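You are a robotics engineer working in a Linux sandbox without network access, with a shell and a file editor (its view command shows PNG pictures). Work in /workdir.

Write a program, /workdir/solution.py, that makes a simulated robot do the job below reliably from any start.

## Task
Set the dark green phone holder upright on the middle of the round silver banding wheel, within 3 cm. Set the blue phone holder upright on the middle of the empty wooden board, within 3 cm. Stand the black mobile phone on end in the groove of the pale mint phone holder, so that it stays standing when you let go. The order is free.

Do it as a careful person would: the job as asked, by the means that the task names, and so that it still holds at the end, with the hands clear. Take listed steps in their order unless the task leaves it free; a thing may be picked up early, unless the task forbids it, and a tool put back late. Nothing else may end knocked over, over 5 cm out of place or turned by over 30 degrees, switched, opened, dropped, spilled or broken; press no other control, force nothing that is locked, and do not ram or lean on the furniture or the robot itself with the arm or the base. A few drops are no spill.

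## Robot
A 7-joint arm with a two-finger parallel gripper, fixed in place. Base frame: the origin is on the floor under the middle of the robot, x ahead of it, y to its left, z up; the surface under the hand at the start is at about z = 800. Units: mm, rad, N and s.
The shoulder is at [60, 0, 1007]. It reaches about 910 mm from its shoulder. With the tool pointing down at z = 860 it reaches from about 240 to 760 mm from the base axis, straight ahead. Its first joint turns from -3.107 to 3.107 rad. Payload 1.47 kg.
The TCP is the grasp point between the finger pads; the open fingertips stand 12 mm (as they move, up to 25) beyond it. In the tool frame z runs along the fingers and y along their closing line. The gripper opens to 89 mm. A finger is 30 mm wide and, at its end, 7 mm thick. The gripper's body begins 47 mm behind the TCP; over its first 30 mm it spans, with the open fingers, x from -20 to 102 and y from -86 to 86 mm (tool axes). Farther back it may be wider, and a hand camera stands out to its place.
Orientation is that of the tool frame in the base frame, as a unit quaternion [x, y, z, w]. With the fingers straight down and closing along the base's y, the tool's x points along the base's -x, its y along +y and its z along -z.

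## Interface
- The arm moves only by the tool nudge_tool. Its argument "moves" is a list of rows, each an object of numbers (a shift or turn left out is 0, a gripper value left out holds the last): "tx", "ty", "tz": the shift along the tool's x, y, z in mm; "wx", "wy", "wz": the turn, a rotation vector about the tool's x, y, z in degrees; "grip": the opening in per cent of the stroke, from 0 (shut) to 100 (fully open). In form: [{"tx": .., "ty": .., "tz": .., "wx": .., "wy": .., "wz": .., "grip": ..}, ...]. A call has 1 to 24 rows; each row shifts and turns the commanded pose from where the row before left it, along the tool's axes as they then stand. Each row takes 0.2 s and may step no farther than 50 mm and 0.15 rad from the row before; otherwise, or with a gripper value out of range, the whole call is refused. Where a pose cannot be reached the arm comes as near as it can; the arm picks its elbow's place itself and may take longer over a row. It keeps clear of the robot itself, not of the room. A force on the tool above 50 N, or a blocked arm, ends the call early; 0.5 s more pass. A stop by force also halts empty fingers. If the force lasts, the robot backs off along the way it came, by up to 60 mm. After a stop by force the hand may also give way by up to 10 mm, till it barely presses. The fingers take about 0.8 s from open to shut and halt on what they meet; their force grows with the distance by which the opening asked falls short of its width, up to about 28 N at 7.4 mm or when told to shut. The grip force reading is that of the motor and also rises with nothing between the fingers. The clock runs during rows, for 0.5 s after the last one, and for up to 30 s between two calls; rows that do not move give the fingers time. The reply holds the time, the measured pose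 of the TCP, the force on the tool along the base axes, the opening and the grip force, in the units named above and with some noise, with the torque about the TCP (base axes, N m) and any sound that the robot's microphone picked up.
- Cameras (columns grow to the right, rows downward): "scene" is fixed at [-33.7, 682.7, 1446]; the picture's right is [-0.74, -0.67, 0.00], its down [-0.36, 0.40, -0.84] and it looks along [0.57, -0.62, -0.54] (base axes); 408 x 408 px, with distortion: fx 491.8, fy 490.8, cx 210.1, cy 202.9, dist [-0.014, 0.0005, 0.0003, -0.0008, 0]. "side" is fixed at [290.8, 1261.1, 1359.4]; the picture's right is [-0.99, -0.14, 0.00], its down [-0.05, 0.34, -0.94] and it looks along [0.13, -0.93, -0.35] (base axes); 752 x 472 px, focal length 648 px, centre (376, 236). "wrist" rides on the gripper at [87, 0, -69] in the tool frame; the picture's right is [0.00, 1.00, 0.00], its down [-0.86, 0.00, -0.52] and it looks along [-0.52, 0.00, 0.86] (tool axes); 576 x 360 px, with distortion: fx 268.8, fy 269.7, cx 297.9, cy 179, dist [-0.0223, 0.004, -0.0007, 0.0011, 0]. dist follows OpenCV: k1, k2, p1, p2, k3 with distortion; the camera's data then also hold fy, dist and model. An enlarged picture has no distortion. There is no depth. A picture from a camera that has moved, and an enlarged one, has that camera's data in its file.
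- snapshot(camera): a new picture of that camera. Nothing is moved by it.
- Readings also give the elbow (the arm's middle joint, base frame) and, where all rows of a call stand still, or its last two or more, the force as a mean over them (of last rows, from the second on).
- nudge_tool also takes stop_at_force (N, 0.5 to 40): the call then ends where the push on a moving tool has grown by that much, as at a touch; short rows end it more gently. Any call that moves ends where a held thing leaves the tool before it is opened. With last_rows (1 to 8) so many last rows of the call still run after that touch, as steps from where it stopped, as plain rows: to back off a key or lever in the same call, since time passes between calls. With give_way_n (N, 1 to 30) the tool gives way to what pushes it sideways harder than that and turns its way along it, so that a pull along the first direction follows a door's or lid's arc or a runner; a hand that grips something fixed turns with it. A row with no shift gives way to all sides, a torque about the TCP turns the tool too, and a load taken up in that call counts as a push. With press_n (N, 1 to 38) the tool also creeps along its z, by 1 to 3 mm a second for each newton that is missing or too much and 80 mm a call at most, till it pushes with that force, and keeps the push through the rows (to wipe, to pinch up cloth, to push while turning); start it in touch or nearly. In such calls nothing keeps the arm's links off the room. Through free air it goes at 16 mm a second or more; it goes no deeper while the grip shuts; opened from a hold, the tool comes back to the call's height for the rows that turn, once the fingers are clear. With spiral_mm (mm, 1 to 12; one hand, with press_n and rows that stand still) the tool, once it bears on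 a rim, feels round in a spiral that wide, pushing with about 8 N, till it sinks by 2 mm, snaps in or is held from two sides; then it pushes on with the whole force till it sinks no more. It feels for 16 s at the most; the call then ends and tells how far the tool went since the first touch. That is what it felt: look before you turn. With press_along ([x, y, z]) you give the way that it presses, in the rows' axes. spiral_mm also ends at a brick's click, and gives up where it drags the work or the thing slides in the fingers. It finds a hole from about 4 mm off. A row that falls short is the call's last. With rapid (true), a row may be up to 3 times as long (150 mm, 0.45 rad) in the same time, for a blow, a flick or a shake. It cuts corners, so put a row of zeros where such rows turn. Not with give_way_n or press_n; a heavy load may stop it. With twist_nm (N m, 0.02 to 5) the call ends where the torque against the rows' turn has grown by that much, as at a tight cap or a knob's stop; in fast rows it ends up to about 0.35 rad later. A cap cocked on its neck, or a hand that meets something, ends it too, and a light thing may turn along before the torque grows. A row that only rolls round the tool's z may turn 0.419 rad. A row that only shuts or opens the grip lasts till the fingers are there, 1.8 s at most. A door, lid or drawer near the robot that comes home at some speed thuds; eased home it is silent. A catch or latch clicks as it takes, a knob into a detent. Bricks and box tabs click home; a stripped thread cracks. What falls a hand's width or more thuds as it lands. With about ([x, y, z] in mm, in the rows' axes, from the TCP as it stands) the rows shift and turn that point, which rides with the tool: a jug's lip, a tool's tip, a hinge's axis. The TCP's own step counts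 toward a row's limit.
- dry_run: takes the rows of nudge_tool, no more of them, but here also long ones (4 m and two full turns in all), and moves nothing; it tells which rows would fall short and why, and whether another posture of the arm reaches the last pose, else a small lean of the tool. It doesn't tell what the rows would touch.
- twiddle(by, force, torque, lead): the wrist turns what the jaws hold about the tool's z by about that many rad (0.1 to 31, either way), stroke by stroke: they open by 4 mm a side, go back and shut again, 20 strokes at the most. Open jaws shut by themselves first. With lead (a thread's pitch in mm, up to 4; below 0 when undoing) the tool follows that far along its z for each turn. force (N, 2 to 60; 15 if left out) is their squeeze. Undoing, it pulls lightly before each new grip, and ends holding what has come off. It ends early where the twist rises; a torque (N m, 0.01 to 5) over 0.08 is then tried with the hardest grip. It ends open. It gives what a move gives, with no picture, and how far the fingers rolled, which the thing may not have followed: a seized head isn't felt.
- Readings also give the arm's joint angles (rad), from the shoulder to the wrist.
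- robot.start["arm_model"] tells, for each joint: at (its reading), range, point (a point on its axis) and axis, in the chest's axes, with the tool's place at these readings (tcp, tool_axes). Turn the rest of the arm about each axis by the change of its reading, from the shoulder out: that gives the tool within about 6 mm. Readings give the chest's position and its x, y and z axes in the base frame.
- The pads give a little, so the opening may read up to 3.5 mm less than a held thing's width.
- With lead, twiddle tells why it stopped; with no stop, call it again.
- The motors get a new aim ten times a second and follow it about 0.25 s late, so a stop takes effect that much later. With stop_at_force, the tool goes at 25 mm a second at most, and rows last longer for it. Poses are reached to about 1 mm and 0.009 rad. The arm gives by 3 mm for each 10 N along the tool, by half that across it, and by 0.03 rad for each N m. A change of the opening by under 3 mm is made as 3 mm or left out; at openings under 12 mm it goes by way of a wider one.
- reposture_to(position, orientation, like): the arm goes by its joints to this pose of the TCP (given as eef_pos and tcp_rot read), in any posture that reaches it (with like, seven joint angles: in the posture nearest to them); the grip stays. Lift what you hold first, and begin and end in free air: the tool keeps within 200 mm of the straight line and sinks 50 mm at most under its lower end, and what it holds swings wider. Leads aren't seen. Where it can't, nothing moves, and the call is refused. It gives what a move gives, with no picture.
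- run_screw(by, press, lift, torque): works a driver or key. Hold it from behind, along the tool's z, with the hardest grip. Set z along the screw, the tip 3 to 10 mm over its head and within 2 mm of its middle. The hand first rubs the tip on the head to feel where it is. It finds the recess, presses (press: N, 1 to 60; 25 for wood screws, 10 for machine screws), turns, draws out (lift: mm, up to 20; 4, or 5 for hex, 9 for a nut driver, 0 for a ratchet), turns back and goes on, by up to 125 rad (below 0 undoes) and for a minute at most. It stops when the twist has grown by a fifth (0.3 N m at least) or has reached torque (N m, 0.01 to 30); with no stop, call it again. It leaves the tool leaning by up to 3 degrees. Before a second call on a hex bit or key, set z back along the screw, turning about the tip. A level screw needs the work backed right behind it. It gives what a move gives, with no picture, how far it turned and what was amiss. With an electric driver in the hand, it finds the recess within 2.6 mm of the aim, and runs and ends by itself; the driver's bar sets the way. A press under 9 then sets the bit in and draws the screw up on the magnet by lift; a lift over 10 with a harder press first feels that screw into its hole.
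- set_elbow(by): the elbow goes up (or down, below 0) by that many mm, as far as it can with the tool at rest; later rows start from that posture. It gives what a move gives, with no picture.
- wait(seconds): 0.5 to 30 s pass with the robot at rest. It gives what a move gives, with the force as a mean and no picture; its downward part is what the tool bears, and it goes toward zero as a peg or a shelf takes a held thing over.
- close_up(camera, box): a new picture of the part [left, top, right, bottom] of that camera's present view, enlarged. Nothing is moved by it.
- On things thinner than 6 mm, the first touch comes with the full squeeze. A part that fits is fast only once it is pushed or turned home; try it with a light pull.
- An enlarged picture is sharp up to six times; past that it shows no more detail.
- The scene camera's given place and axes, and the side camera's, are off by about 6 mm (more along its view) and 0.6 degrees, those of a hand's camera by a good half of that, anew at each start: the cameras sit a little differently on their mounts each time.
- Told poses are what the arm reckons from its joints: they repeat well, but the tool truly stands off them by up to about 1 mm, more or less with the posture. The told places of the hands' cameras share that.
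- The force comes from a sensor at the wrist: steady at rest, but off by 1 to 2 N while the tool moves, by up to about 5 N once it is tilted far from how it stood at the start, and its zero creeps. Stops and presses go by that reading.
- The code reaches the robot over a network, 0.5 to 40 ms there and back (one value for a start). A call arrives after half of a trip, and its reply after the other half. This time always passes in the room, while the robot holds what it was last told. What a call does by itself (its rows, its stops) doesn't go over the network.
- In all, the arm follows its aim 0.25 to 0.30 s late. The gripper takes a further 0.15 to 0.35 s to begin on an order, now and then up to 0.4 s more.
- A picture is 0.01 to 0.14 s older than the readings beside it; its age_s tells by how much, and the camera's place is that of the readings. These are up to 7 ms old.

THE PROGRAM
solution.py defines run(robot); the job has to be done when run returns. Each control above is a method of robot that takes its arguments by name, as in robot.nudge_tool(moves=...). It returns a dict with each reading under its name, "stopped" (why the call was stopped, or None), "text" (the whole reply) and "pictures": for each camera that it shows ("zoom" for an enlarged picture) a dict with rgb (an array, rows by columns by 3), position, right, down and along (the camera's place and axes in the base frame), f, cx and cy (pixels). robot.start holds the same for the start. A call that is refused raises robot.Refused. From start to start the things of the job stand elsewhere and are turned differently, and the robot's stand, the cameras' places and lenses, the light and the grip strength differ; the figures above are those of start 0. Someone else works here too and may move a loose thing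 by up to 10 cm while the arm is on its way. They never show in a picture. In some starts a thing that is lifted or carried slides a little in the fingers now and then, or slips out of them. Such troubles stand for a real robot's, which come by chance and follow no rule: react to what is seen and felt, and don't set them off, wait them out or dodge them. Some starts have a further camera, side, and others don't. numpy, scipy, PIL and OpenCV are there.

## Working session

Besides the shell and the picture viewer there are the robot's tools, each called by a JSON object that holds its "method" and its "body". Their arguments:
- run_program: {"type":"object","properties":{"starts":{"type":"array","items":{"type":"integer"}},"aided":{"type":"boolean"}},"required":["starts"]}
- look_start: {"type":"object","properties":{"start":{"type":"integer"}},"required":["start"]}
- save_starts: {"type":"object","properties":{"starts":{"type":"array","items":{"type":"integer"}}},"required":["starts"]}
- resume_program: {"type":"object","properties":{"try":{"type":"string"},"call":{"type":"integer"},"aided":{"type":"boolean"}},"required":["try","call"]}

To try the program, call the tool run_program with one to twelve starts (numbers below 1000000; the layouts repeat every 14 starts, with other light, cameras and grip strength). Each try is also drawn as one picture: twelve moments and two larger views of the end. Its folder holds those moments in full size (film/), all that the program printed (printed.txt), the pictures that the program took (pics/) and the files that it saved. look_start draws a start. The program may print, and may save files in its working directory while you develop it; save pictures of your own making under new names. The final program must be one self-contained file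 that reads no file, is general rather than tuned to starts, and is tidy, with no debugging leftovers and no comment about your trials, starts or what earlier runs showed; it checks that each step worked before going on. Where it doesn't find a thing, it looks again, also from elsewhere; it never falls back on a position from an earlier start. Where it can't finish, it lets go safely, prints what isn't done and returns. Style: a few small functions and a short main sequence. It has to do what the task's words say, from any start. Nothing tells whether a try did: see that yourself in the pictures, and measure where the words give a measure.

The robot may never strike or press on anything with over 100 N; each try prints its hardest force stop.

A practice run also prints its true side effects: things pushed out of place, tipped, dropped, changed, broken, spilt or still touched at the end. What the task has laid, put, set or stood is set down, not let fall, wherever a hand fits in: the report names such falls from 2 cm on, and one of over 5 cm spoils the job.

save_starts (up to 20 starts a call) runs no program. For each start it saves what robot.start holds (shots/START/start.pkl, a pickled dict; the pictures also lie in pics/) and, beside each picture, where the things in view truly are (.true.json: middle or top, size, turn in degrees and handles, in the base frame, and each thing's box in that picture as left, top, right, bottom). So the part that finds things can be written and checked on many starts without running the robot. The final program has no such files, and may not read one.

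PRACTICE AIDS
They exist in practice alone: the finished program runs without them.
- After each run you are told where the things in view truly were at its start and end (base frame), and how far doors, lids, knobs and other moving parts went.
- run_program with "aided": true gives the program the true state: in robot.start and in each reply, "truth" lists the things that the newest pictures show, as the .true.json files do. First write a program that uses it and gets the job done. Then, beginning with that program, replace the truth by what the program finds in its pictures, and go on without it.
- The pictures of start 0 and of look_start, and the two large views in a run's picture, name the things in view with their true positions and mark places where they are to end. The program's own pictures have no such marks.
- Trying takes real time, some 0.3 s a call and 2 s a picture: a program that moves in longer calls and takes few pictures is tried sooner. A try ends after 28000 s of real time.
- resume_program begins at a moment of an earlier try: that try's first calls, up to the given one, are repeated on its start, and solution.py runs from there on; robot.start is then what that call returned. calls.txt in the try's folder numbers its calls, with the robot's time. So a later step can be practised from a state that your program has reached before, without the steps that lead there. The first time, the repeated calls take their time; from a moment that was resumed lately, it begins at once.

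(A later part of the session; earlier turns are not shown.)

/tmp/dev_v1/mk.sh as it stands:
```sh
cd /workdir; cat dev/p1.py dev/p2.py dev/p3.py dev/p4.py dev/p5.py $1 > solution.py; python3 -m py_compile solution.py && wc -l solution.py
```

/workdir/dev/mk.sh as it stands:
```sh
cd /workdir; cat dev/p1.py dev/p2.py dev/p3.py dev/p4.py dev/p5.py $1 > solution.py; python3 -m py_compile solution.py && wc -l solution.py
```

{"method": "run_program", "body": {"starts": [1001,1010,1012,1013,1014,1015,1016,1017,1018,1019,1020,1021]}}

```text
start 1001: the program ran to its end; ended at 458 s after 338 calls; force stops 0; side effects: none; picture: runs/024_start1001/film.png
truly, at the start (base frame, mm): dark green phone holder middle [700.0, 42.0, 817.0], turned -25.0 degrees; banding wheel top top [640.0, -170.0, 860.0], turned -90.0 degrees; blue phone holder middle [818.0, 212.0, 818.0], turned 163.0 degrees; ware board top [327.0, -93.0, 812.0], turned -115.0 degrees; mobile phone middle [591.0, 294.0, 805.0], turned 46.0 degrees; mint phone holder groove top [430.0, 350.0, 806.0], turned -90.0 degrees; needle tool middle [561.0, 21.0, 805.0], turned -138.0 degrees; banding wheel middle [640.0, -170.0, 854.0], turned to 0.0 degrees (shut 0.0, open 360.0); banding wheel base middle [640.0, -170.0, 820.0], turned -90.0 degrees; ware board middle [327.0, -93.0, 806.0], turned -115.0 degrees; black glaze brush middle [814.0, -75.0, 806.0], turned -87.0 degrees; bisque phone holder middle [500.0, -349.0, 818.0], turned -10.0 degrees; volume down button middle [547.0, 283.0, 806.0], slid to -0.0 (shut 0.0, open 1.0); damp clay phone holder middle [639.0, -351.0, 819.0], turned 10.0 degrees; volume up button middle [535.0, 294.0, 806.0], slid to -0.0 (shut 0.0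, open 1.0); red glaze brush middle [859.0, -70.0, 806.0], turned -82.0 degrees
truly, at the end (base frame, mm): dark green phone holder middle [640.0, -171.0, 877.0], turned -21.0 degrees; banding wheel top top [640.0, -170.0, 860.0], turned -89.0 degrees; blue phone holder middle [326.0, -96.0, 830.0], turned -77.0 degrees; ware board top [327.0, -93.0, 812.0], turned -115.0 degrees; mobile phone middle [427.0, 378.0, 878.0], turned 3.0 degrees; mint phone holder groove top [430.0, 351.0, 806.0], turned -87.0 degrees; needle tool middle [561.0, 21.0, 805.0], turned -138.0 degrees; lime green phone holder middle [775.0, 325.0, 820.0], turned -171.0 degrees; banding wheel middle [640.0, -170.0, 854.0], turned to 1.1 degrees (shut 0.0, open 360.0); mint phone holder middle [430.0, 359.0, 820.0], turned -87.0 degrees; lime glaze jar lid middle [965.0, 220.0, 889.0], turned -90.0 degrees; mint glaze jar lid middle [973.0, 105.0, 889.0], turned -96.0 degrees; black glaze brush middle [814.0, -75.0, 806.0], turned -87.0 degrees; banding wheel base middle [640.0, -170.0, 820.0], turned -90.0 degrees
truly, parts that move: banding wheel turns from 0 (shut) to 360 (open) degrees: 0 at the start, 0 to 1.2 on the way, 1.1 at the end; volume down button slides from 0 (shut) to 1 (open) mm: -0 at the start, -0 to -0 on the way, -0 at the end; volume up button slides from 0 (shut) to 1 (open) mm: -0 at the start, -0 to -0 on the way, -0 at the end; kiln door latch turns from 0 (shut) to 90 (open) degrees: -0 at the start, -0 to -0 on the way, -0 at the end; phone side button slides from 0 (shut) to 1 (open) mm: -0 at the start, -0 to -0 on the way, -0 at the end
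  stopped 38 stopped in row 9: the held thing left the tool; the commande
Setback: a move was stopped: stopped in row 9: the held thing left the tool; the commanded pose is now the measured one
  stopped 81 stopped in row 7: the held thing left the tool; the commande
Setback: a move was stopped: stopped in row 7: the held thing left the tool; the commanded pose is now the measured one
  stopped 250 stopped in row 9: the held thing left the tool; the commande
Setback: a move was stopped: stopped in row 9: the held thing left the tool; the commanded pose is now the measured one
Done: both holders are in place and the phone stands in the groove.

start 1010: the program ran to its end; ended at 284 s after 205 calls; force stops 0; side effects: none; picture: runs/024_start1010/film.png
truly, at the start (base frame, mm): dark green phone holder middle [734.0, 132.0, 817.0], turned 74.0 degrees; banding wheel top top [640.0, -120.0, 860.0], turned -90.0 degrees; blue phone holder middle [695.0, 249.0, 818.0], turned 4.0 degrees; ware board top [316.0, 61.0, 812.0], turned -84.0 degrees; mobile phone middle [586.0, 305.0, 806.0], turned -3.0 degrees; mint phone holder groove top [430.0, 400.0, 806.0], turned -90.0 degrees; ware board middle [316.0, 61.0, 806.0], turned -84.0 degrees; needle tool middle [561.0, 71.0, 805.0], turned -138.0 degrees; banding wheel middle [640.0, -120.0, 854.0], turned to 0.0 degrees (shut 0.0, open 360.0); banding wheel base middle [640.0, -120.0, 820.0], turned -90.0 degrees; mint phone holder middle [430.0, 408.0, 820.0], turned -90.0 degrees
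truly, at the end (base frame, mm): dark green phone holder middle [640.0, -122.0, 877.0], turned 74.0 degrees; banding wheel top top [640.0, -120.0, 860.0], turned -89.0 degrees; blue phone holder middle [316.0, 62.0, 830.0], turned -117.0 degrees; ware board top [316.0, 61.0, 812.0], turned -84.0 degrees; mobile phone middle [431.0, 427.0, 878.0], turned 0.0 degrees; mint phone holder groove top [430.0, 400.0, 806.0], turned -90.0 degrees; needle tool middle [561.0, 71.0, 805.0], turned -138.0 degrees; banding wheel middle [640.0, -120.0, 854.0], turned to 1.3 degrees (shut 0.0, open 360.0); lime green phone holder middle [775.0, 375.0, 820.0], turned -171.0 degrees; black glaze brush middle [814.0, -25.0, 806.0], turned -87.0 degrees; banding wheel base middle [640.0, -120.0, 820.0], turned -90.0 degrees; mint glaze jar lid middle [973.0, 155.0, 889.0], turned -96.0 degrees; lime glaze jar lid middle [965.0, 270.0, 889.0], turned -90.0 degrees; red glaze brush middle [859.0, -20.0, 806.0], turned -82.0 degrees; mint phone holder middle [430.0, 408.0, 820.0], turned -90.0 degrees; ware board middle [316.0, 61.0, 806.0], turned -84.0 degrees
truly, parts that move: banding wheel turns from 0 (shut) to 360 (open) degrees: 0 at the start, -0.3 to 1.3 on the way, 1.3 at the end; kiln door latch turns from 0 (shut) to 90 (open) degrees: -0 at the start, -0 to -0 on the way, -0 at the end; kiln power switch turns from -12 (shut) to 12 (open) degrees: -12 at the start, -12 to -12 on the way, -12 at the end; phone side button slides from 0 (shut) to 1 (open) mm: -0 at the start, -0 to -0 on the way, -0 at the end; volume down button slides from 0 (shut) to 1 (open) mm: -0 at the start, -0 to -0 on the way, -0 at the end; volume up button slides from 0 (shut) to 1 (open) mm: -0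 at the start, -0 to -0 on the way, -0 at the end
Done: both holders are in place and the phone stands in the groove.

start 1012: the program ran to its end; ended at 302 s after 229 calls; force stops 0; side effects: none; picture: runs/024_start1012/film.png
truly, at the start (base frame, mm): dark green phone holder middle [803.0, 158.0, 817.0], turned -138.0 degrees; banding wheel top top [640.0, -220.0, 860.0], turned -90.0 degrees; blue phone holder middle [709.0, 37.0, 818.0], turned -118.0 degrees; ware board top [352.0, -94.0, 812.0], turned -99.0 degrees; mobile phone middle [581.0, 351.0, 805.0], turned 143.0 degrees; mint phone holder groove top [430.0, 300.0, 806.0], turned -90.0 degrees; mint phone holder middle [430.0, 308.0, 820.0], turned -90.0 degrees
truly, at the end (base frame, mm): dark green phone holder middle [639.0, -221.0, 877.0], turned -136.0 degrees; banding wheel top top [640.0, -220.0, 860.0], turned -90.0 degrees; blue phone holder middle [352.0, -90.0, 830.0], turned -148.0 degrees; ware board top [352.0, -94.0, 812.0], turned -99.0 degrees; mobile phone middle [431.0, 328.0, 878.0], turned -1.0 degrees; mint phone holder groove top [430.0, 301.0, 806.0], turned -91.0 degrees; needle tool middle [561.0, -29.0, 805.0], turned -138.0 degrees; lime green phone holder middle [775.0, 275.0, 820.0], turned -171.0 degrees; mint phone holder middle [430.0, 309.0, 820.0], turned -91.0 degrees; lime glaze jar lid middle [965.0, 170.0, 889.0], turned -90.0 degrees; mint glaze jar lid middle [973.0, 55.0, 889.0], turned -96.0 degrees; green glaze jar lid middle [973.0, 285.0, 889.0], turned -81.0 degrees; lime glaze jar middle [965.0, 170.0, 846.0], turned -90.0 degrees
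truly, parts that move: banding wheel turns from 0 (shut) to 360 (open) degrees: 0 at the start, -0.2 to 0 on the way, -0.1 at the end; kiln door latch turns from 0 (shut) to 90 (open) degrees: -0 at the start, -0 to -0 on the way, -0 at the end; kiln power switch turns from -12 (shut) to 12 (open) degrees: -12 at the start, -12 to -12 on the way, -12 at the end; volume down button slides from 0 (shut) to 1 (open) mm: -0 at the start, -0 to -0 on the way, -0 at the end; volume up button slides from 0 (shut) to 1 (open) mm: -0 at the start, -0 to -0 on the way, -0 at the end; phone side button slides from 0 (shut) to 1 (open) mm: -0 at the start, -0 to -0 on the way, -0 at the end
Done: both holders are in place and the phone stands in the groove.

start 1013: the program ran to its end; ended at 392 s after 279 calls; force stops 0; side effects: none; picture: runs/024_start1013/film.png
truly, at the start (base frame, mm): dark green phone holder middle [693.0, -21.0, 817.0], turned 113.0 degrees; banding wheel top top [640.0, -220.0, 860.0], turned -90.0 degrees; blue phone holder middle [600.0, 184.0, 818.0], turned 40.0 degrees; ware board top [322.0, -73.0, 812.0], turned -93.0 degrees; mobile phone middle [620.0, 327.0, 805.0], turned -125.0 degrees; mint phone holder groove top [430.0, 300.0, 806.0], turned -90.0 degrees; bisque phone holder middle [500.0, -399.0, 818.0], turned -10.0 degrees; ware board middle [322.0, -73.0, 806.0], turned -93.0 degrees; banding wheel middle [640.0, -220.0, 854.0], turned to 0.0 degrees (shut 0.0, open 360.0); banding wheel base middle [640.0, -220.0, 820.0], turned -90.0 degrees; damp clay phone holder middle [639.0, -401.0, 819.0], turned 10.0 degrees; needle tool middle [561.0, -29.0, 805.0], turned -138.0 degrees
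truly, at the end (base frame, mm): dark green phone holder middle [641.0, -220.0, 877.0], turned 122.0 degrees; banding wheel top top [640.0, -220.0, 860.0], turned -90.0 degrees; blue phone holder middle [323.0, -72.0, 830.0], turned 131.0 degrees; ware board top [322.0, -73.0, 812.0], turned -93.0 degrees; mobile phone middle [431.0, 328.0, 878.0], turned 0.0 degrees; needle tool middle [561.0, -29.0, 805.0], turned -138.0 degrees; lime green phone holder middle [775.0, 275.0, 820.0], turned -171.0 degrees; mint phone holder middle [430.0, 309.0, 820.0], turned -90.0 degrees; lime glaze jar lid middle [965.0, 170.0, 889.0], turned -90.0 degrees; mint glaze jar lid middle [973.0, 55.0, 889.0], turned -96.0 degrees; green glaze jar lid middle [973.0, 285.0, 889.0], turned -81.0 degrees; lime glaze jar middle [965.0, 170.0, 846.0], turned -90.0 degrees
truly, parts that move: banding wheel turns from 0 (shut) to 360 (open) degrees: 0 at the start, -0.4 to 0 on the way, -0.1 at the end; kiln door latch turns from 0 (shut) to 90 (open) degrees: -0 at the start, -0 to -0 on the way, -0 at the end; kiln power switch turns from -12 (shut) to 12 (open) degrees: -12 at the start, -12 to -12 on the way, -12 at the end; phone side button slides from 0 (shut) to 1 (open) mm: -0 at the start, -0 to -0 on the way, -0 at the end; volume up button slides from 0 (shut) to 1 (open) mm: -0 at the start, -0 to -0 on the way, -0 at the end; volume down button slides from 0 (shut) to 1 (open) mm: -0 at the start, -0 to -0 on the way, -0 at the end
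  stopped 34 stopped in row 11: the held thing left the tool; the command
Setback: a move was stopped: stopped in row 11: the held thing left the tool; the commanded pose is now the measured one
  stopped 188 stopped in row 13: the held thing left the tool; the command
Setback: a move was stopped: stopped in row 13: the held thing left the tool; the commanded pose is now the measured one
Done: both holders are in place and the phone stands in the groove.

start 1014: the program ran to its end; ended at 287 s after 216 calls; force stops 0; side effects: none; picture: runs/024_start1014/film.png
truly, at the start (base frame, mm): dark green phone holder middle [704.0, 264.0, 817.0], turned -92.0 degrees; banding wheel top top [640.0, -120.0, 860.0], turned -90.0 degrees; blue phone holder middle [807.0, 194.0, 818.0], turned 81.0 degrees; ware board top [304.0, 114.0, 812.0], turned -106.0 degrees; mobile phone middle [551.0, 263.0, 805.0], turned -32.0 degrees; mint phone holder groove top [430.0, 400.0, 806.0], turned -90.0 degrees; banding wheel middle [640.0, -120.0, 854.0], turned to 0.0 degrees (shut 0.0, open 360.0); bisque phone holder middle [500.0, -299.0, 818.0], turned -10.0 degrees; banding wheel base middle [640.0, -120.0, 820.0], turned -90.0 degrees; damp clay phone holder middle [639.0, -301.0, 819.0], turned 10.0 degrees; needle tool middle [561.0, 71.0, 805.0], turned -138.0 degrees; ware board middle [304.0, 114.0, 806.0], turned -106.0 degrees; phone charging pad middle [580.0, -465.0, 805.0], turned -90.0 degrees
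truly, at the end (base frame, mm): dark green phone holder middle [639.0, -122.0, 877.0], turned -92.0 degrees; banding wheel top top [640.0, -120.0, 860.0], turned -90.0 degrees; blue phone holder middle [303.0, 116.0, 830.0], turned -8.0 degrees; ware board top [304.0, 114.0, 812.0], turned -106.0 degrees; mobile phone middle [430.0, 427.0, 878.0], turned 0.0 degrees; mint phone holder groove top [430.0, 400.0, 806.0], turned -90.0 degrees; needle tool middle [561.0, 71.0, 805.0], turned -138.0 degrees; banding wheel middle [640.0, -120.0, 854.0], turned to 0.5 degrees (shut 0.0, open 360.0); lime green phone holder middle [775.0, 375.0, 820.0], turned -171.0 degrees; black glaze brush middle [814.0, -25.0, 806.0], turned -87.0 degrees; banding wheel base middle [640.0, -120.0, 820.0], turned -90.0 degrees; mint glaze jar lid middle [973.0, 155.0, 889.0], turned -96.0 degrees; lime glaze jar lid middle [965.0, 270.0, 889.0], turned -90.0 degrees; red glaze brush middle [859.0, -20.0, 806.0], turned -82.0 degrees; mint phone holder middle [430.0, 409.0, 820.0], turned -90.0 degrees; ware board middle [304.0, 114.0, 806.0], turned -106.0 degrees
truly, parts that move: banding wheel turns from 0 (shut) to 360 (open) degrees: 0 at the start, 0 to 0.5 on the way, 0.5 at the end; kiln door latch turns from 0 (shut) to 90 (open) degrees: -0 at the start, -0 to -0 on the way, -0 at the end; kiln power switch turns from -12 (shut) to 12 (open) degrees: -12 at the start, -12 to -12 on the way, -12 at the end; phone side button slides from 0 (shut) to 1 (open) mm: -0 at the start, -0 to -0 on the way, -0 at the end; volume down button slides from 0 (shut) to 1 (open) mm: -0 at the start, -0 to -0 on the way, -0 at the end; volume up button slides from 0 (shut) to 1 (open) mm: -0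 at the start, -0 to -0 on the way, -0 at the end
Done: both holders are in place and the phone stands in the groove.

start 1015: the program ran to its end; ended at 519 s after 385 calls; force stops 0; side effects: none; picture: runs/024_start1015/film.png
truly, at the start (base frame, mm): dark green phone holder middle [700.0, 42.0, 817.0], turned -25.0 degrees; banding wheel top top [640.0, -170.0, 860.0], turned -90.0 degrees; blue phone holder middle [818.0, 212.0, 818.0], turned 163.0 degrees; ware board top [327.0, -93.0, 812.0], turned -115.0 degrees; mobile phone middle [591.0, 294.0, 805.0], turned 46.0 degrees; mint phone holder groove top [430.0, 350.0, 806.0], turned -90.0 degrees; mint phone holder middle [430.0, 358.0, 820.0], turned -90.0 degrees
truly, at the end (base frame, mm): dark green phone holder middle [639.0, -169.0, 877.0], turned -24.0 degrees; banding wheel top top [640.0, -170.0, 860.0], turned -90.0 degrees; blue phone holder middle [328.0, -93.0, 830.0], turned -75.0 degrees; ware board top [327.0, -93.0, 812.0], turned -115.0 degrees; mobile phone middle [428.0, 377.0, 878.0], turned 1.0 degrees; mint phone holder groove top [428.0, 350.0, 806.0], turned -89.0 degrees; needle tool middle [561.0, 21.0, 805.0], turned -138.0 degrees; lime green phone holder middle [775.0, 325.0, 820.0], turned -171.0 degrees; banding wheel middle [640.0, -170.0, 854.0], turned to -0.4 degrees (shut 0.0, open 360.0); lime glaze jar lid middle [965.0, 220.0, 889.0], turned -90.0 degrees; mint phone holder middle [428.0, 359.0, 820.0], turned -89.0 degrees; mint glaze jar lid middle [973.0, 105.0, 889.0], turned -96.0 degrees; black glaze brush middle [814.0, -75.0, 806.0], turned -87.0 degrees; banding wheel base middle [640.0, -170.0, 820.0], turned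 -90.0 degrees
truly, parts that move: banding wheel turns from 0 (shut) to 360 (open) degrees: 0 at the start, -0.4 to 0 on the way, -0.4 at the end; kiln door latch turns from 0 (shut) to 90 (open) degrees: -0 at the start, -0 to -0 on the way, -0 at the end; kiln power switch turns from -12 (shut) to 12 (open) degrees: -12 at the start, -12 to -12 on the way, -12 at the end; phone side button slides from 0 (shut) to 1 (open) mm: -0 at the start, -0 to -0 on the way, -0 at the end; volume down button slides from 0 (shut) to 1 (open) mm: -0 at the start, -0 to -0 on the way, -0 at the end; volume up button slides from 0 (shut) to 1 (open) mm: -0 at the start, -0 to -0 on the way, -0 at the end
Setback: the blue holder has slid in the fingers
  stopped 208 stopped in row 5: the held thing left the tool; the commande
Setback: a move was stopped: stopped in row 5: the held thing left the tool; the commanded pose is now the measured one
  stopped 252 stopped in row 11: the held thing left the tool; the command
Setback: a move was stopped: stopped in row 11: the held thing left the tool; the commanded pose is now the measured one
  stopped 294 stopped in row 5: the held thing left the tool; the commande
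Setback: a move was stopped: stopped in row 5: the held thing left the tool; the commanded pose is now the measured one
Done: both holders are in place and the phone stands in the groove.

start 1016: the program ran to its end; ended at 298 s after 214 calls; force stops 0; side effects: none; picture: runs/024_start1016/film.png
truly, at the start (base frame, mm): dark green phone holder middle [679.0, 60.0, 817.0], turned -175.0 degrees; banding wheel top top [640.0, -170.0, 860.0], turned -90.0 degrees; blue phone holder middle [622.0, 381.0, 818.0], turned -56.0 degrees; ware board top [360.0, 107.0, 812.0], turned 96.0 degrees; mobile phone middle [586.0, 202.0, 805.0], turned 70.0 degrees; mint phone holder groove top [430.0, 350.0, 806.0], turned -90.0 degrees; mint phone holder middle [430.0, 358.0, 820.0], turned -90.0 degrees; ware board middle [360.0, 107.0, 806.0], turned 96.0 degrees
truly, at the end (base frame, mm): dark green phone holder middle [639.0, -170.0, 877.0], turned -174.0 degrees; banding wheel top top [640.0, -170.0, 860.0], turned -90.0 degrees; blue phone holder middle [360.0, 111.0, 830.0], turned -85.0 degrees; ware board top [360.0, 107.0, 812.0], turned 96.0 degrees; mobile phone middle [429.0, 378.0, 878.0], turned -1.0 degrees; mint phone holder groove top [430.0, 351.0, 806.0], turned -91.0 degrees; needle tool middle [561.0, 21.0, 805.0], turned -138.0 degrees; lime green phone holder middle [775.0, 325.0, 820.0], turned -171.0 degrees; ware board middle [360.0, 107.0, 806.0], turned 96.0 degrees; mint phone holder middle [430.0, 359.0, 820.0], turned -91.0 degrees; banding wheel middle [640.0, -170.0, 854.0], turned to -0.4 degrees (shut 0.0, open 360.0); lime glaze jar lid middle [965.0, 220.0, 889.0], turned -90.0 degrees; mint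 glaze jar lid middle [973.0, 105.0, 889.0], turned -96.0 degrees; black glaze brush middle [814.0, -75.0, 806.0], turned -87.0 degrees; banding wheel base middle [640.0, -170.0, 820.0], turned -90.0 degrees
truly, parts that move: banding wheel turns from 0 (shut) to 360 (open) degrees: 0 at the start, -0.4 to 0.1 on the way, -0.4 at the end; volume up button slides from 0 (shut) to 1 (open) mm: -0 at the start, -0 to -0 on the way, -0 at the end; volume down button slides from 0 (shut) to 1 (open) mm: -0 at the start, -0 to -0 on the way, -0 at the end; kiln door latch turns from 0 (shut) to 90 (open) degrees: -0 at the start, -0 to -0 on the way, -0 at the end; kiln power switch turns from -12 (shut) to 12 (open) degrees: -12 at the start, -12 to -12 on the way, -12 at the end; phone side button slides from 0 (shut) to 1 (open) mm: -0 at the start, -0 to -0 on the way, -0 at the end
Done: both holders are in place and the phone stands in the groove.

start 1017: the program ran to its end; ended at 283 s after 207 calls; force stops 0; side effects: none; picture: runs/024_start1017/film.png
truly, at the start (base frame, mm): dark green phone holder middle [730.0, 88.0, 817.0], turned -83.0 degrees; banding wheel top top [640.0, -170.0, 860.0], turned -90.0 degrees; blue phone holder middle [854.0, 153.0, 818.0], turned -62.0 degrees; ware board top [352.0, 71.0, 812.0], turned 95.0 degrees; mobile phone middle [552.0, 350.0, 805.0], turned -161.0 degrees; mint phone holder groove top [430.0, 350.0, 806.0], turned -90.0 degrees; bisque phone holder middle [500.0, -349.0, 818.0], turned -10.0 degrees; banding wheel middle [640.0, -170.0, 854.0], turned to 0.0 degrees (shut 0.0, open 360.0); banding wheel base middle [640.0, -170.0, 820.0], turned -90.0 degrees; damp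 clay phone holder middle [640.0, -351.0, 819.0], turned 10.0 degrees; ware board middle [352.0, 71.0, 806.0], turned 95.0 degrees; needle tool middle [561.0, 21.0, 805.0], turned -138.0 degrees; phone charging pad middle [580.0, -515.0, 805.0], turned -90.0 degrees
truly, at the end (base frame, mm): dark green phone holder middle [639.0, -169.0, 877.0], turned -82.0 degrees; banding wheel top top [640.0, -170.0, 860.0], turned -91.0 degrees; blue phone holder middle [354.0, 70.0, 830.0], turned 30.0 degrees; ware board top [352.0, 71.0, 812.0], turned 95.0 degrees; mobile phone middle [430.0, 378.0, 878.0], turned 0.0 degrees; mint phone holder groove top [430.0, 351.0, 806.0], turned -90.0 degrees; needle tool middle [561.0, 21.0, 805.0], turned -138.0 degrees; lime green phone holder middle [775.0, 325.0, 820.0], turned -171.0 degrees; mint phone holder middle [430.0, 359.0, 820.0], turned -90.0 degrees; banding wheel middle [640.0, -170.0, 854.0], turned to -0.9 degrees (shut 0.0, open 360.0); lime glaze jar lid middle [965.0, 220.0, 889.0], turned -90.0 degrees; ware board middle [352.0, 71.0, 806.0], turned 95.0 degrees; mint glaze jar lid middle [973.0, 105.0, 889.0], turned -96.0 degrees; black glaze brush middle [814.0, -75.0, 806.0], turned -87.0 degrees; banding wheel base middle [640.0, -170.0, 820.0], turned -90.0 degrees
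truly, parts that move: banding wheel turns from 0 (shut) to 360 (open) degrees: 0 at the start, -0.9 to 0 on the way, -0.9 at the end; kiln door latch turns from 0 (shut) to 90 (open) degrees: -0 at the start, -0 to -0 on the way, -0 at the end; kiln power switch turns from -12 (shut) to 12 (open) degrees: -12 at the start, -12 to -12 on the way, -12 at the end; phone side button slides from 0 (shut) to 1 (open) mm: -0 at the start, -0 to -0 on the way, -0 at the end; volume down button slides from 0 (shut) to 1 (open) mm: -0 at the start, -0 to -0 on the way, -0 at the end; volume up button slides from 0 (shut) to 1 (open) mm: -0 at the start, -0 to -0 on the way, -0 at the end
Done: both holders are in place and the phone stands in the groove.

start 1018: the program ran to its end; ended at 289 s after 211 calls; force stops 0; side effects: none; picture: runs/024_start1018/film.png
truly, at the start (base frame, mm): dark green phone holder middle [735.0, -78.0, 817.0], turned -113.0 degrees; banding wheel top top [640.0, -370.0, 860.0], turned -90.0 degrees; blue phone holder middle [806.0, 225.0, 818.0], turned -89.0 degrees; ware board top [324.0, -253.0, 812.0], turned 6.0 degrees; mobile phone middle [599.0, 72.0, 805.0], turned 171.0 degrees; mint phone holder groove top [430.0, 150.0, 806.0], turned -90.0 degrees; mint phone holder middle [430.0, 158.0, 820.0], turned -90.0 degrees
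truly, at the end (base frame, mm): dark green phone holder middle [640.0, -369.0, 877.0], turned -113.0 degrees; banding wheel top top [640.0, -370.0, 860.0], turned -90.0 degrees; blue phone holder middle [323.0, -254.0, 830.0], turned -29.0 degrees; ware board top [324.0, -253.0, 812.0], turned 6.0 degrees; mobile phone middle [430.0, 177.0, 878.0], turned 0.0 degrees; mint phone holder groove top [430.0, 149.0, 806.0], turned -90.0 degrees; lime green phone holder middle [775.0, 125.0, 820.0], turned -171.0 degrees; mint phone holder middle [430.0, 158.0, 820.0], turned -90.0 degrees; green glaze jar lid middle [973.0, 135.0, 889.0], turned -81.0 degrees; blue glaze jar lid middle [965.0, 250.0, 889.0], turned -81.0 degrees; lime glaze jar lid middle [965.0, 20.0, 889.0], turned -90.0 degrees; thick dowel middle [789.0, 410.0, 813.0], turned -86.0 degrees; slab guide stick middle [630.0, 472.0, 815.0], turned -90.0 degrees; needle tool middle [561.0, -179.0, 805.0], turned -138.0 degrees
truly, parts that move: banding wheel turns from 0 (shut) to 360 (open) degrees: 0 at the start, 0 to 0.4 on the way, 0.2 at the end; volume up button slides from 0 (shut) to 1 (open) mm: -0 at the start, -0 to -0 on the way, -0 at the end; volume down button slides from 0 (shut) to 1 (open) mm: -0 at the start, -0 to -0 on the way, -0 at the end; phone side button slides from 0 (shut) to 1 (open) mm: -0 at the start, -0 to -0 on the way, -0 at the end
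Done: both holders are in place and the phone stands in the groove.

start 1019: the program ran to its end; ended at 307 s after 224 calls; force stops 0; side effects: none; picture: runs/024_start1019/film.png
truly, at the start (base frame, mm): dark green phone holder middle [595.0, 437.0, 817.0], turned 74.0 degrees; banding wheel top top [690.0, -170.0, 860.0], turned -90.0 degrees; blue phone holder middle [910.0, 193.0, 818.0], turned -161.0 degrees; ware board top [379.0, -103.0, 812.0], turned 102.0 degrees; mobile phone middle [745.0, 111.0, 805.0], turned 166.0 degrees; mint phone holder groove top [480.0, 350.0, 806.0], turned -90.0 degrees; mint phone holder middle [480.0, 358.0, 820.0], turned -90.0 degrees; needle tool middle [611.0, 21.0, 805.0], turned -138.0 degrees; ware board middle [379.0, -103.0, 806.0], turned 102.0 degrees
truly, at the end (base frame, mm): dark green phone holder middle [689.0, -170.0, 877.0], turned 72.0 degrees; banding wheel top top [690.0, -170.0, 860.0], turned -92.0 degrees; blue phone holder middle [378.0, -105.0, 830.0], turned -100.0 degrees; ware board top [379.0, -103.0, 812.0], turned 102.0 degrees; mobile phone middle [480.0, 377.0, 878.0], turned 0.0 degrees; mint phone holder groove top [480.0, 350.0, 806.0], turned -90.0 degrees; needle tool middle [611.0, 21.0, 805.0], turned -138.0 degrees; mint phone holder middle [480.0, 358.0, 820.0], turned -90.0 degrees; lime green phone holder middle [825.0, 325.0, 820.0], turned -171.0 degrees; banding wheel middle [690.0, -170.0, 854.0], turned to -1.8 degrees (shut 0.0, open 360.0)
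truly, parts that move: banding wheel turns from 0 (shut) to 360 (open) degrees: 0 at the start, -1.8 to 0.8 on the way, -1.8 at the end; kiln door latch turns from 0 (shut) to 90 (open) degrees: -0 at the start, -0 to -0 on the way, -0 at the end; kiln power switch turns from -12 (shut) to 12 (open) degrees: -12 at the start, -12 to -12 on the way, -12 at the end; phone side button slides from 0 (shut) to 1 (open) mm: -0 at the start, -0 to -0 on the way, -0 at the end; volume up button slides from 0 (shut) to 1 (open) mm: -0 at the start, -0 to -0 on the way, -0 at the end; volume down button slides from 0 (shut) to 1 (open) mm: -0 at the start, -0 to -0 on the way, -0 at the end
Done: both holders are in place and the phone stands in the groove.

start 1020: the program ran to its end; ended at 270 s after 205 calls; force stops 0; side effects: none; picture: runs/024_start1020/film.png
truly, at the start (base frame, mm): dark green phone holder middle [693.0, 175.0, 817.0], turned -3.0 degrees; banding wheel top top [640.0, -170.0, 860.0], turned -90.0 degrees; blue phone holder middle [697.0, 67.0, 818.0], turned 0.0 degrees; ware board top [344.0, 126.0, 812.0], turned 92.0 degrees; mobile phone middle [553.0, 296.0, 805.0], turned -4.0 degrees; mint phone holder groove top [430.0, 350.0, 806.0], turned -90.0 degrees; ware board middle [344.0, 126.0, 806.0], turned 92.0 degrees; needle tool middle [561.0, 21.0, 805.0], turned -138.0 degrees; mint phone holder middle [430.0, 358.0, 820.0], turned -90.0 degrees
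truly, at the end (base frame, mm): dark green phone holder middle [639.0, -170.0, 877.0], turned -3.0 degrees; banding wheel top top [640.0, -170.0, 860.0], turned -89.0 degrees; blue phone holder middle [343.0, 125.0, 830.0], turned -90.0 degrees; ware board top [344.0, 126.0, 812.0], turned 92.0 degrees; mobile phone middle [429.0, 378.0, 878.0], turned -1.0 degrees; mint phone holder groove top [430.0, 351.0, 806.0], turned -91.0 degrees; needle tool middle [561.0, 21.0, 805.0], turned -138.0 degrees; lime green phone holder middle [775.0, 325.0, 820.0], turned -171.0 degrees; mint phone holder middle [430.0, 359.0, 820.0], turned -91.0 degrees; banding wheel middle [640.0, -170.0, 854.0], turned to 1.1 degrees (shut 0.0, open 360.0); lime glaze jar lid middle [965.0, 220.0, 889.0], turned -90.0 degrees; ware board middle [344.0, 126.0, 806.0], turned 92.0 degrees; mint glaze jar lid middle [973.0, 105.0, 889.0], turned -96.0 degrees; black glaze brush middle [814.0, -75.0, 806.0], turned -87.0 degrees; banding wheel base middle [640.0, -170.0, 820.0], turned -90.0 degrees; lime glaze jar middle [965.0, 220.0, 846.0], turned -90.0 degrees
truly, parts that move: banding wheel turns from 0 (shut) to 360 (open) degrees: 0 at the start, 0 to 1.1 on the way, 1.1 at the end; kiln door latch turns from 0 (shut) to 90 (open) degrees: -0 at the start, -0 to -0 on the way, -0 at the end; kiln power switch turns from -12 (shut) to 12 (open) degrees: -12 at the start, -12 to -12 on the way, -12 at the end; phone side button slides from 0 (shut) to 1 (open) mm: -0 at the start, -0 to -0 on the way, -0 at the end; volume down button slides from 0 (shut) to 1 (open) mm: -0 at the start, -0 to -0 on the way, -0 at the end; volume up button slides from 0 (shut) to 1 (open) mm: -0 at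 the start, -0 to -0 on the way, -0 at the end
Done: both holders are in place and the phone stands in the groove.

start 1021: the program ran to its end; ended at 288 s after 218 calls; force stops 0; side effects: none; picture: runs/024_start1021/film.png
truly, at the start (base frame, mm): dark green phone holder middle [664.0, -13.0, 817.0], turned -163.0 degrees; banding wheel top top [640.0, -370.0, 860.0], turned -90.0 degrees; blue phone holder middle [832.0, -31.0, 818.0], turned 146.0 degrees; ware board top [327.0, -64.0, 812.0], turned -81.0 degrees; mobile phone middle [611.0, 149.0, 805.0], turned -105.0 degrees; mint phone holder groove top [430.0, 150.0, 806.0], turned -90.0 degrees; mint phone holder middle [430.0, 158.0, 820.0], turned -90.0 degrees; clay slab middle [520.0, 480.0, 815.0]; slab board middle [565.0, 480.0, 806.0], turned -90.0 degrees
truly, at the end (base frame, mm): dark green phone holder middle [641.0, -370.0, 877.0], turned -133.0 degrees; banding wheel top top [640.0, -370.0, 860.0], turned -90.0 degrees; blue phone holder middle [326.0, -65.0, 830.0], turned 56.0 degrees; ware board top [327.0, -64.0, 812.0], turned -81.0 degrees; mobile phone middle [430.0, 177.0, 878.0], turned 0.0 degrees; mint phone holder groove top [430.0, 150.0, 806.0], turned -90.0 degrees; lime green phone holder middle [775.0, 125.0, 820.0], turned -171.0 degrees; mint phone holder middle [430.0, 158.0, 820.0], turned -90.0 degrees; green glaze jar lid middle [973.0, 135.0, 889.0], turned -81.0 degrees; blue glaze jar lid middle [965.0, 250.0, 889.0], turned -81.0 degrees; lime glaze jar lid middle [965.0, 20.0, 889.0], turned -90.0 degrees; thick dowel middle [789.0, 410.0, 813.0], turned -86.0 degrees; slab guide stick middle [630.0, 472.0, 815.0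], turned -90.0 degrees; needle tool middle [561.0, -179.0, 805.0], turned -138.0 degrees
truly, parts that move: banding wheel turns from 0 (shut) to 360 (open) degrees: 0 at the start, -0.3 to 0 on the way, -0.3 at the end; phone side button slides from 0 (shut) to 1 (open) mm: -0 at the start, -0 to -0 on the way, -0 at the end; volume down button slides from 0 (shut) to 1 (open) mm: -0 at the start, -0 to -0 on the way, -0 at the end; volume up button slides from 0 (shut) to 1 (open) mm: -0 at the start, -0 to -0 on the way, -0 at the end
Done: both holders are in place and the phone stands in the groove.
```

```bash
cd /workdir; for s in 1001 1015; do echo == $s; grep -v "locate \(lime\|mint\|wheel\|board\)" runs/024_start$s/events.txt | grep -B3 "SETBACK" | cut -c1-140; done; grep -h MOUNT runs/024_*/events.txt; grep -H LEANS runs/024_*/events.txt | cut -c1-130
```

```text
== 1001
23 24.9 plan green at [-16.0, 0.0, 21.0] head 0 tilt 0 turn 0 lift 90 cpu 1.9
27 50.1 locate green 1 [698.8, 41.2, 800.0, -24.6, 0.0] 0.86
31 54.0 locate green 1 [699.3, 40.9, 800.0, -25.1, 0.0] 0.82
38 63.5 SETBACK a move was stopped: stopped in row 9: the held thing left the tool; the commanded pose is now the measured one
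--
66 94.5 plan green at [-16.0, 0.0, 21.0] head 0 tilt 0 turn 0 lift 90 cpu 2.0
70 110.0 locate green 1 [688.9, 45.3, 800.0, -23.0, 0.0] 0.87
74 113.0 locate green 1 [689.4, 45.4, 800.0, -23.4, 0.0] 0.82
81 122.0 SETBACK a move was stopped: stopped in row 7: the held thing left the tool; the commanded pose is now the measured one
--
239 330.1 locate phone 1 [590.4, 294.3, 800.0, 135.8, 0.0] 0.84
246 338.4 check phone [591.0, 293.4, 863.9, 136.1, 0.1] slide [-0.3, 1.8] 0.2 0.86 76.8 27.7 Fz -2.7
249 342.4 check phone [510.6, 360.7, 863.4, 113.0, 0.0] slide [-0.6, 1.7] 0.1 0.83 76.8 27.7 Fz -2.4
250 344.7 SETBACK a move was stopped: stopped in row 9: the held thing left the tool; the commanded pose is now the measured one
== 1015
83 124.3 locate blue 1 [818.2, 213.2, 800.0, 163.7, 0.0] 0.94
87 127.4 locate blue 1 [818.4, 213.3, 800.0, 163.6, 0.0] 0.93
95 136.4 check blue [819.7, 213.1, 814.4, 163.7, -0.5] slide [-10.0, 16.7] 0.5 0.92 73.9 28.2 Fz -0.8
95 136.4 SETBACK the blue holder has slid in the fingers
--
196 264.9 plan phone at [-13.0, 0.0, 20.0] head 0 tilt -9 turn -46 lift 66 cpu 1.5
200 279.0 locate phone 1 [591.2, 294.0, 800.0, 135.9, 0.0] 0.84
204 282.4 locate phone 1 [591.9, 293.3, 800.0, 135.8, 0.0] 0.83
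208 288.5 SETBACK a move was stopped: stopped in row 5: the held thing left the tool; the commanded pose is now the measured one
--
240 336.1 locate phone 1 [591.4, 294.2, 800.0, 135.4, 0.0] 0.84
244 339.4 locate phone 1 [591.5, 294.1, 800.0, 135.5, 0.0] 0.85
251 347.3 check phone [591.4, 293.6, 863.5, 135.6, -2.1] slide [0.7, 1.9] 2.0 0.85 76.9 27.8 Fz -1.9
252 350.2 SETBACK a move was stopped: stopped in row 11: the held thing left the tool; the commanded pose is now the measured one
--
280 381.4 plan phone at [-13.0, 0.0, 20.0] head 0 tilt -9 turn -19 lift 66 cpu 0.9
284 394.1 locate phone 1 [535.3, 349.1, 800.0, 110.7, 0.0] 0.84
288 397.4 locate phone 1 [535.9, 348.3, 800.0, 110.6, 0.0] 0.86
294 404.6 SETBACK a move was stopped: stopped in row 5: the held thing left the tool; the commanded pose is now the measured one
23 24.9 MOUNT [5.66, -1.34, -0.94, 0.14, -0.04, 0.29] cpu 9.1
23 23.9 MOUNT [-4.16, 3.64, -5.22, 0.02, -0.1, 0.06] cpu 7.9
23 24.1 MOUNT [-1.71, 3.69, 2.17, 0.18, 0.16, 0.1] cpu 7.5
23 25.7 MOUNT [-1.14, -1.84, 0.27, 0.44, -0.12, 0.04] cpu 7.3
23 26.6 MOUNT [4.97, 2.68, -0.52, 0.01, 0.0, -0.03] cpu 7.2
23 25.3 MOUNT [0.48, 3.8, 0.87, -0.27, 0.45, -0.01] cpu 8.7
23 23.8 MOUNT [-3.96, 1.96, 0.2, -0.14, 0.43, 0.03] cpu 7.2
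23 26.3 MOUNT [0.81, 2.93, -2.04, -0.22, 0.04, 0.02] cpu 8.5
23 26.1 MOUNT [1.39, 0.24, -0.76, -0.14, -0.09, 0.12] cpu 7.6
23 25.9 MOUNT [-2.19, -0.25, 1.48, -0.25, 0.07, -0.06] cpu 9.1
23 24.2 MOUNT [-1.78, 2.65, 3.4, -0.09, -0.04, -0.02] cpu 7.6
23 25.2 MOUNT [1.23, 0.34, 0.03, 0.09, -0.1, -0.22] cpu 7.6
runs/024_start1001/events.txt:278 372.9 locate phone 8 [468.1, 420.8, 824.2, 100.9, -19.9] LEANS 0.56 0.85 0.45 0.56
runs/024_start1001/events.txt:338 458.2 locate phone 8 [426.7, 383.0, 874.2, 91.3, 66.8] LEANS 0.19 0.19 0.72 0.4
runs/024_start1010/events.txt:205 284.1 locate phone 8 [432.4, 432.9, 873.5, 88.9, 66.6] LEANS 0.26 0.33 0.78 0.51
runs/024_start1012/events.txt:229 302.0 locate phone 8 [430.4, 333.5, 874.7, 88.7, 66.4] LEANS 0.22 0.75 0.76 0.46
runs/024_start1013/events.txt:279 392.1 locate phone 8 [431.9, 333.2, 874.8, 90.4, 65.8] LEANS 0.19 0.74 0.74 0.44
runs/024_start1014/events.txt:216 286.8 locate phone 8 [429.2, 432.5, 876.3, 88.6, 66.9] LEANS 0.28 0.22 0.8 0.48
runs/024_start1015/events.txt:385 518.7 locate phone 8 [428.6, 383.4, 873.5, 90.3, 66.0] LEANS 0.19 0.4 0.74 0.46
runs/024_start1016/events.txt:214 298.4 locate phone 8 [429.4, 383.3, 875.4, 89.1, 66.2] LEANS 0.22 0.78 0.8 0.49
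runs/024_start1017/events.txt:207 283.2 locate phone 8 [429.2, 384.4, 874.6, 89.1, 66.6] LEANS 0.2 0.25 0.78 0.43
runs/024_start1018/events.txt:211 289.2 locate phone 8 [430.8, 184.1, 873.4, 89.0, 66.0] LEANS 0.15 0.81 0.81 0.53
runs/024_start1019/events.txt:224 307.4 locate phone 8 [478.5, 382.8, 874.0, 88.4, 66.8] LEANS 0.22 0.21 0.73 0.5
runs/024_start1020/events.txt:205 270.4 locate phone 8 [428.6, 384.1, 873.6, 88.9, 65.9] LEANS 0.19 0.2 0.77 0.41
runs/024_start1021/events.txt:218 288.3 locate phone 8 [429.4, 184.1, 873.9, 88.4, 66.7] LEANS 0.29 0.35 0.77 0.47
```

```bash
cd /workdir; python3 - <<'EOF'
import glob,re,collections
lo=collections.defaultdict(list)
for f in glob.glob('runs/024_*/events.txt'):
    for e in open(f):
        t=e.split()
        if t[2]=='locate':
            if 'None' in e: print(f,e.strip()); continue
            sc=[float(x) for x in e.split(']')[1].replace('LEANS','').split()]
            lo['locate',t[3],t[4]=='1'].append((max(sc),f[5:18]))
        elif t[2]=='check': lo['check',t[3]].append((float(t[-5]),f[5:18]))
        elif t[2]=='confirm': lo['confirm',t[3]].append((float(t[-1]),f[5:18]))
for k,v in sorted(lo.items(),key=str): print(k,len(v),sorted(v)[:2])
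EOF
```

```text
('check', 'blue') 90 [(0.75, '024_start1018'), (0.75, '024_start1019')]
('check', 'green') 72 [(0.73, '024_start1012'), (0.74, '024_start1012')]
('check', 'phone') 87 [(0.76, '024_start1014'), (0.76, '024_start1019')]
('confirm', 'board') 12 [(0.85, '024_start1001'), (0.85, '024_start1013')]
('confirm', 'mint') 12 [(0.82, '024_start1018'), (0.82, '024_start1019')]
('confirm', 'wheel') 12 [(0.85, '024_start1021'), (0.88, '024_start1014')]
('locate', 'blue', False) 69 [(0.76, '024_start1010'), (0.76, '024_start1010')]
('locate', 'blue', True) 28 [(0.85, '024_start1012'), (0.88, '024_start1001')]
('locate', 'board', False) 69 [(0.74, '024_start1001'), (0.74, '024_start1001')]
('locate', 'green', False) 69 [(0.64, '024_start1010'), (0.65, '024_start1010')]
('locate', 'green', True) 33 [(0.64, '024_start1010'), (0.7, '024_start1012')]
('locate', 'lime', False) 69 [(0.7, '024_start1016'), (0.71, '024_start1012')]
('locate', 'mint', False) 56 [(0.92, '024_start1012'), (0.92, '024_start1018')]
('locate', 'phone', False) 69 [(0.72, '024_start1001'), (0.73, '024_start1019')]
('locate', 'phone', True) 34 [(0.78, '024_start1016'), (0.78, '024_start1019')]
('locate', 'wheel', False) 69 [(0.63, '024_start1019'), (0.63, '024_start1019')]
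```

```bash
cd /workdir; sh dev/mk.sh; python3 -m pyflakes solution.py 2>&1 | head; awk 'length>120' solution.py; grep -n "open(\|pickle\|truth\|_Spy\|harness" solution.py; sed -n '/^def finger_distance/,/^# -.* finding things/p;/^class World/,/def view/p' solution.py; md5sum solution.py
```

```text
1060 solution.py
python3.13: No module named pyflakes
def finger_distance(views):
    """For each third of a pixel: how far it lies outside of what is dark in all views, which is the fingers."""
    red = np.max([view.colours[..., 2] - view.colours[..., 0] for view in views], 0)
    red = cv2.resize(red, None, fx=3, fy=3, interpolation=cv2.INTER_CUBIC)
    dark = np.uint8(red < np.percentile(red[len(red) * 2 // 3:], [10, 50]).mean())
    distance = cv2.distanceTransform(1 - dark, cv2.DIST_L2, 0) - cv2.distanceTransform(dark, cv2.DIST_L2, 0)
    return cv2.GaussianBlur(distance / 3, (0, 0), 2)


def scatter(sightings, error):
    """How far apart the sightings of one thing land if the camera has this error."""
    cameras, rays, heights = map(np.array, zip(*sightings))
    cameras = nudged(cameras, error)
    rays = (cameras[:, :3, :3] @ rays[..., None])[..., 0]
    spots = cameras[:, :3, 3] + rays * ((heights - cameras[:, 2, 3]) / rays[:, 2])[:, None]
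    return (spots - spots.mean(0)).ravel()


def mount_error(shots, things):
    """How far the camera sits off its given place: the open fingers fit, and each thing's sightings agree."""
    lens, given = shots[0][0].lens, np.mean([np.linalg.solve(tool, view.pose) for view, tool in shots], 0)
    distance = finger_distance([view for view, _ in shots])
    edges = np.vstack([np.linspace(a, b, 8) for a, b in FINGER_EDGES])
    edges = np.vstack([edges, edges * [1, -1, 1]])

    def misfit(error):
        pixels = View(lens, nudged(given, error)).project(edges)
        outline = map_coordinates(distance, 3 * pixels.T[::-1] + 1, order=1, mode="nearest")
        return np.concatenate([error[:3] / 3.5, error[3:] / 0.25, np.arcsinh(outline) / 4,
                               *(np.arcsinh(scatter(sightings, error)) for sightings in things if sightings)])

    guesses = np.c_[grid([-5, 0, 5], [-5, 0, 5]), np.zeros((9, 4))]
    fits = [least_squares(misfit, guess, x_scale=[1, 1, 1, 0.1, 0.1, 0.1]) for guess in guesses]
    return min(fits, key=lambda result: result.cost).x


# ---------------------------------------------------------------- finding things
class World:
    """What the hand camera has shown of the things on the table."""

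    def __init__(self, arm):
        self.arm, self.poses, self.felt = arm, {}, []
        self.askew = set()  # things that may no longer lie flat
        self.clutter = self.mount_error = self.table_colour = None

    def shoot(self):
        """A picture from here, and the tool's pose."""
        self.arm.rest()
        return undistorted(self.arm.robot.snapshot(camera="wrist")["pictures"]["wrist"]), self.arm.pose

    def calibrate(self, shots):
        """Finds the table's colour and the camera's true place, first by the fingers and then by the things too."""
        self.table_colour = np.median([view.colours[:200] for view, _ in shots], (0, 1, 2))
        self.mount_error = mount_error(shots, [])
        self.locate_all([self.corrected(*shot) for shot in shots])
        self.mount_error = mount_error(shots, [list(self.sightings(name, shots)) for name in self.poses])
        self.poses.clear()

    def sightings(self, name, shots):
        """For each shot of the whole thing: the camera's given pose, its ray to the thing's top, and that height."""
        pose = self.poses[name]
        for given, tool in shots:
            view = self.corrected(given, tool)
            if view.shows(name, pose, 0.9):
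                top = raised(fit([view.around(name, pose)], name, [pose]), top_of(name))[:, 3]
                yield given.pose, np.linalg.solve(view.pose, top)[:3], top[2]

    def corrected(self, view, tool):
        """The view from the camera's true place, less the fingers and the table's colour."""
        view = View(view.lens, nudged(view.pose, self.mount_error), view.free, view.colours - self.table_colour)
        finger = finger_points(self.arm.opening)
        return view.without([finger, finger * [1, -1, 1]], tool)

    def view(self):
12be28e17c4d3bacd813cc53d18770fa  solution.py
```

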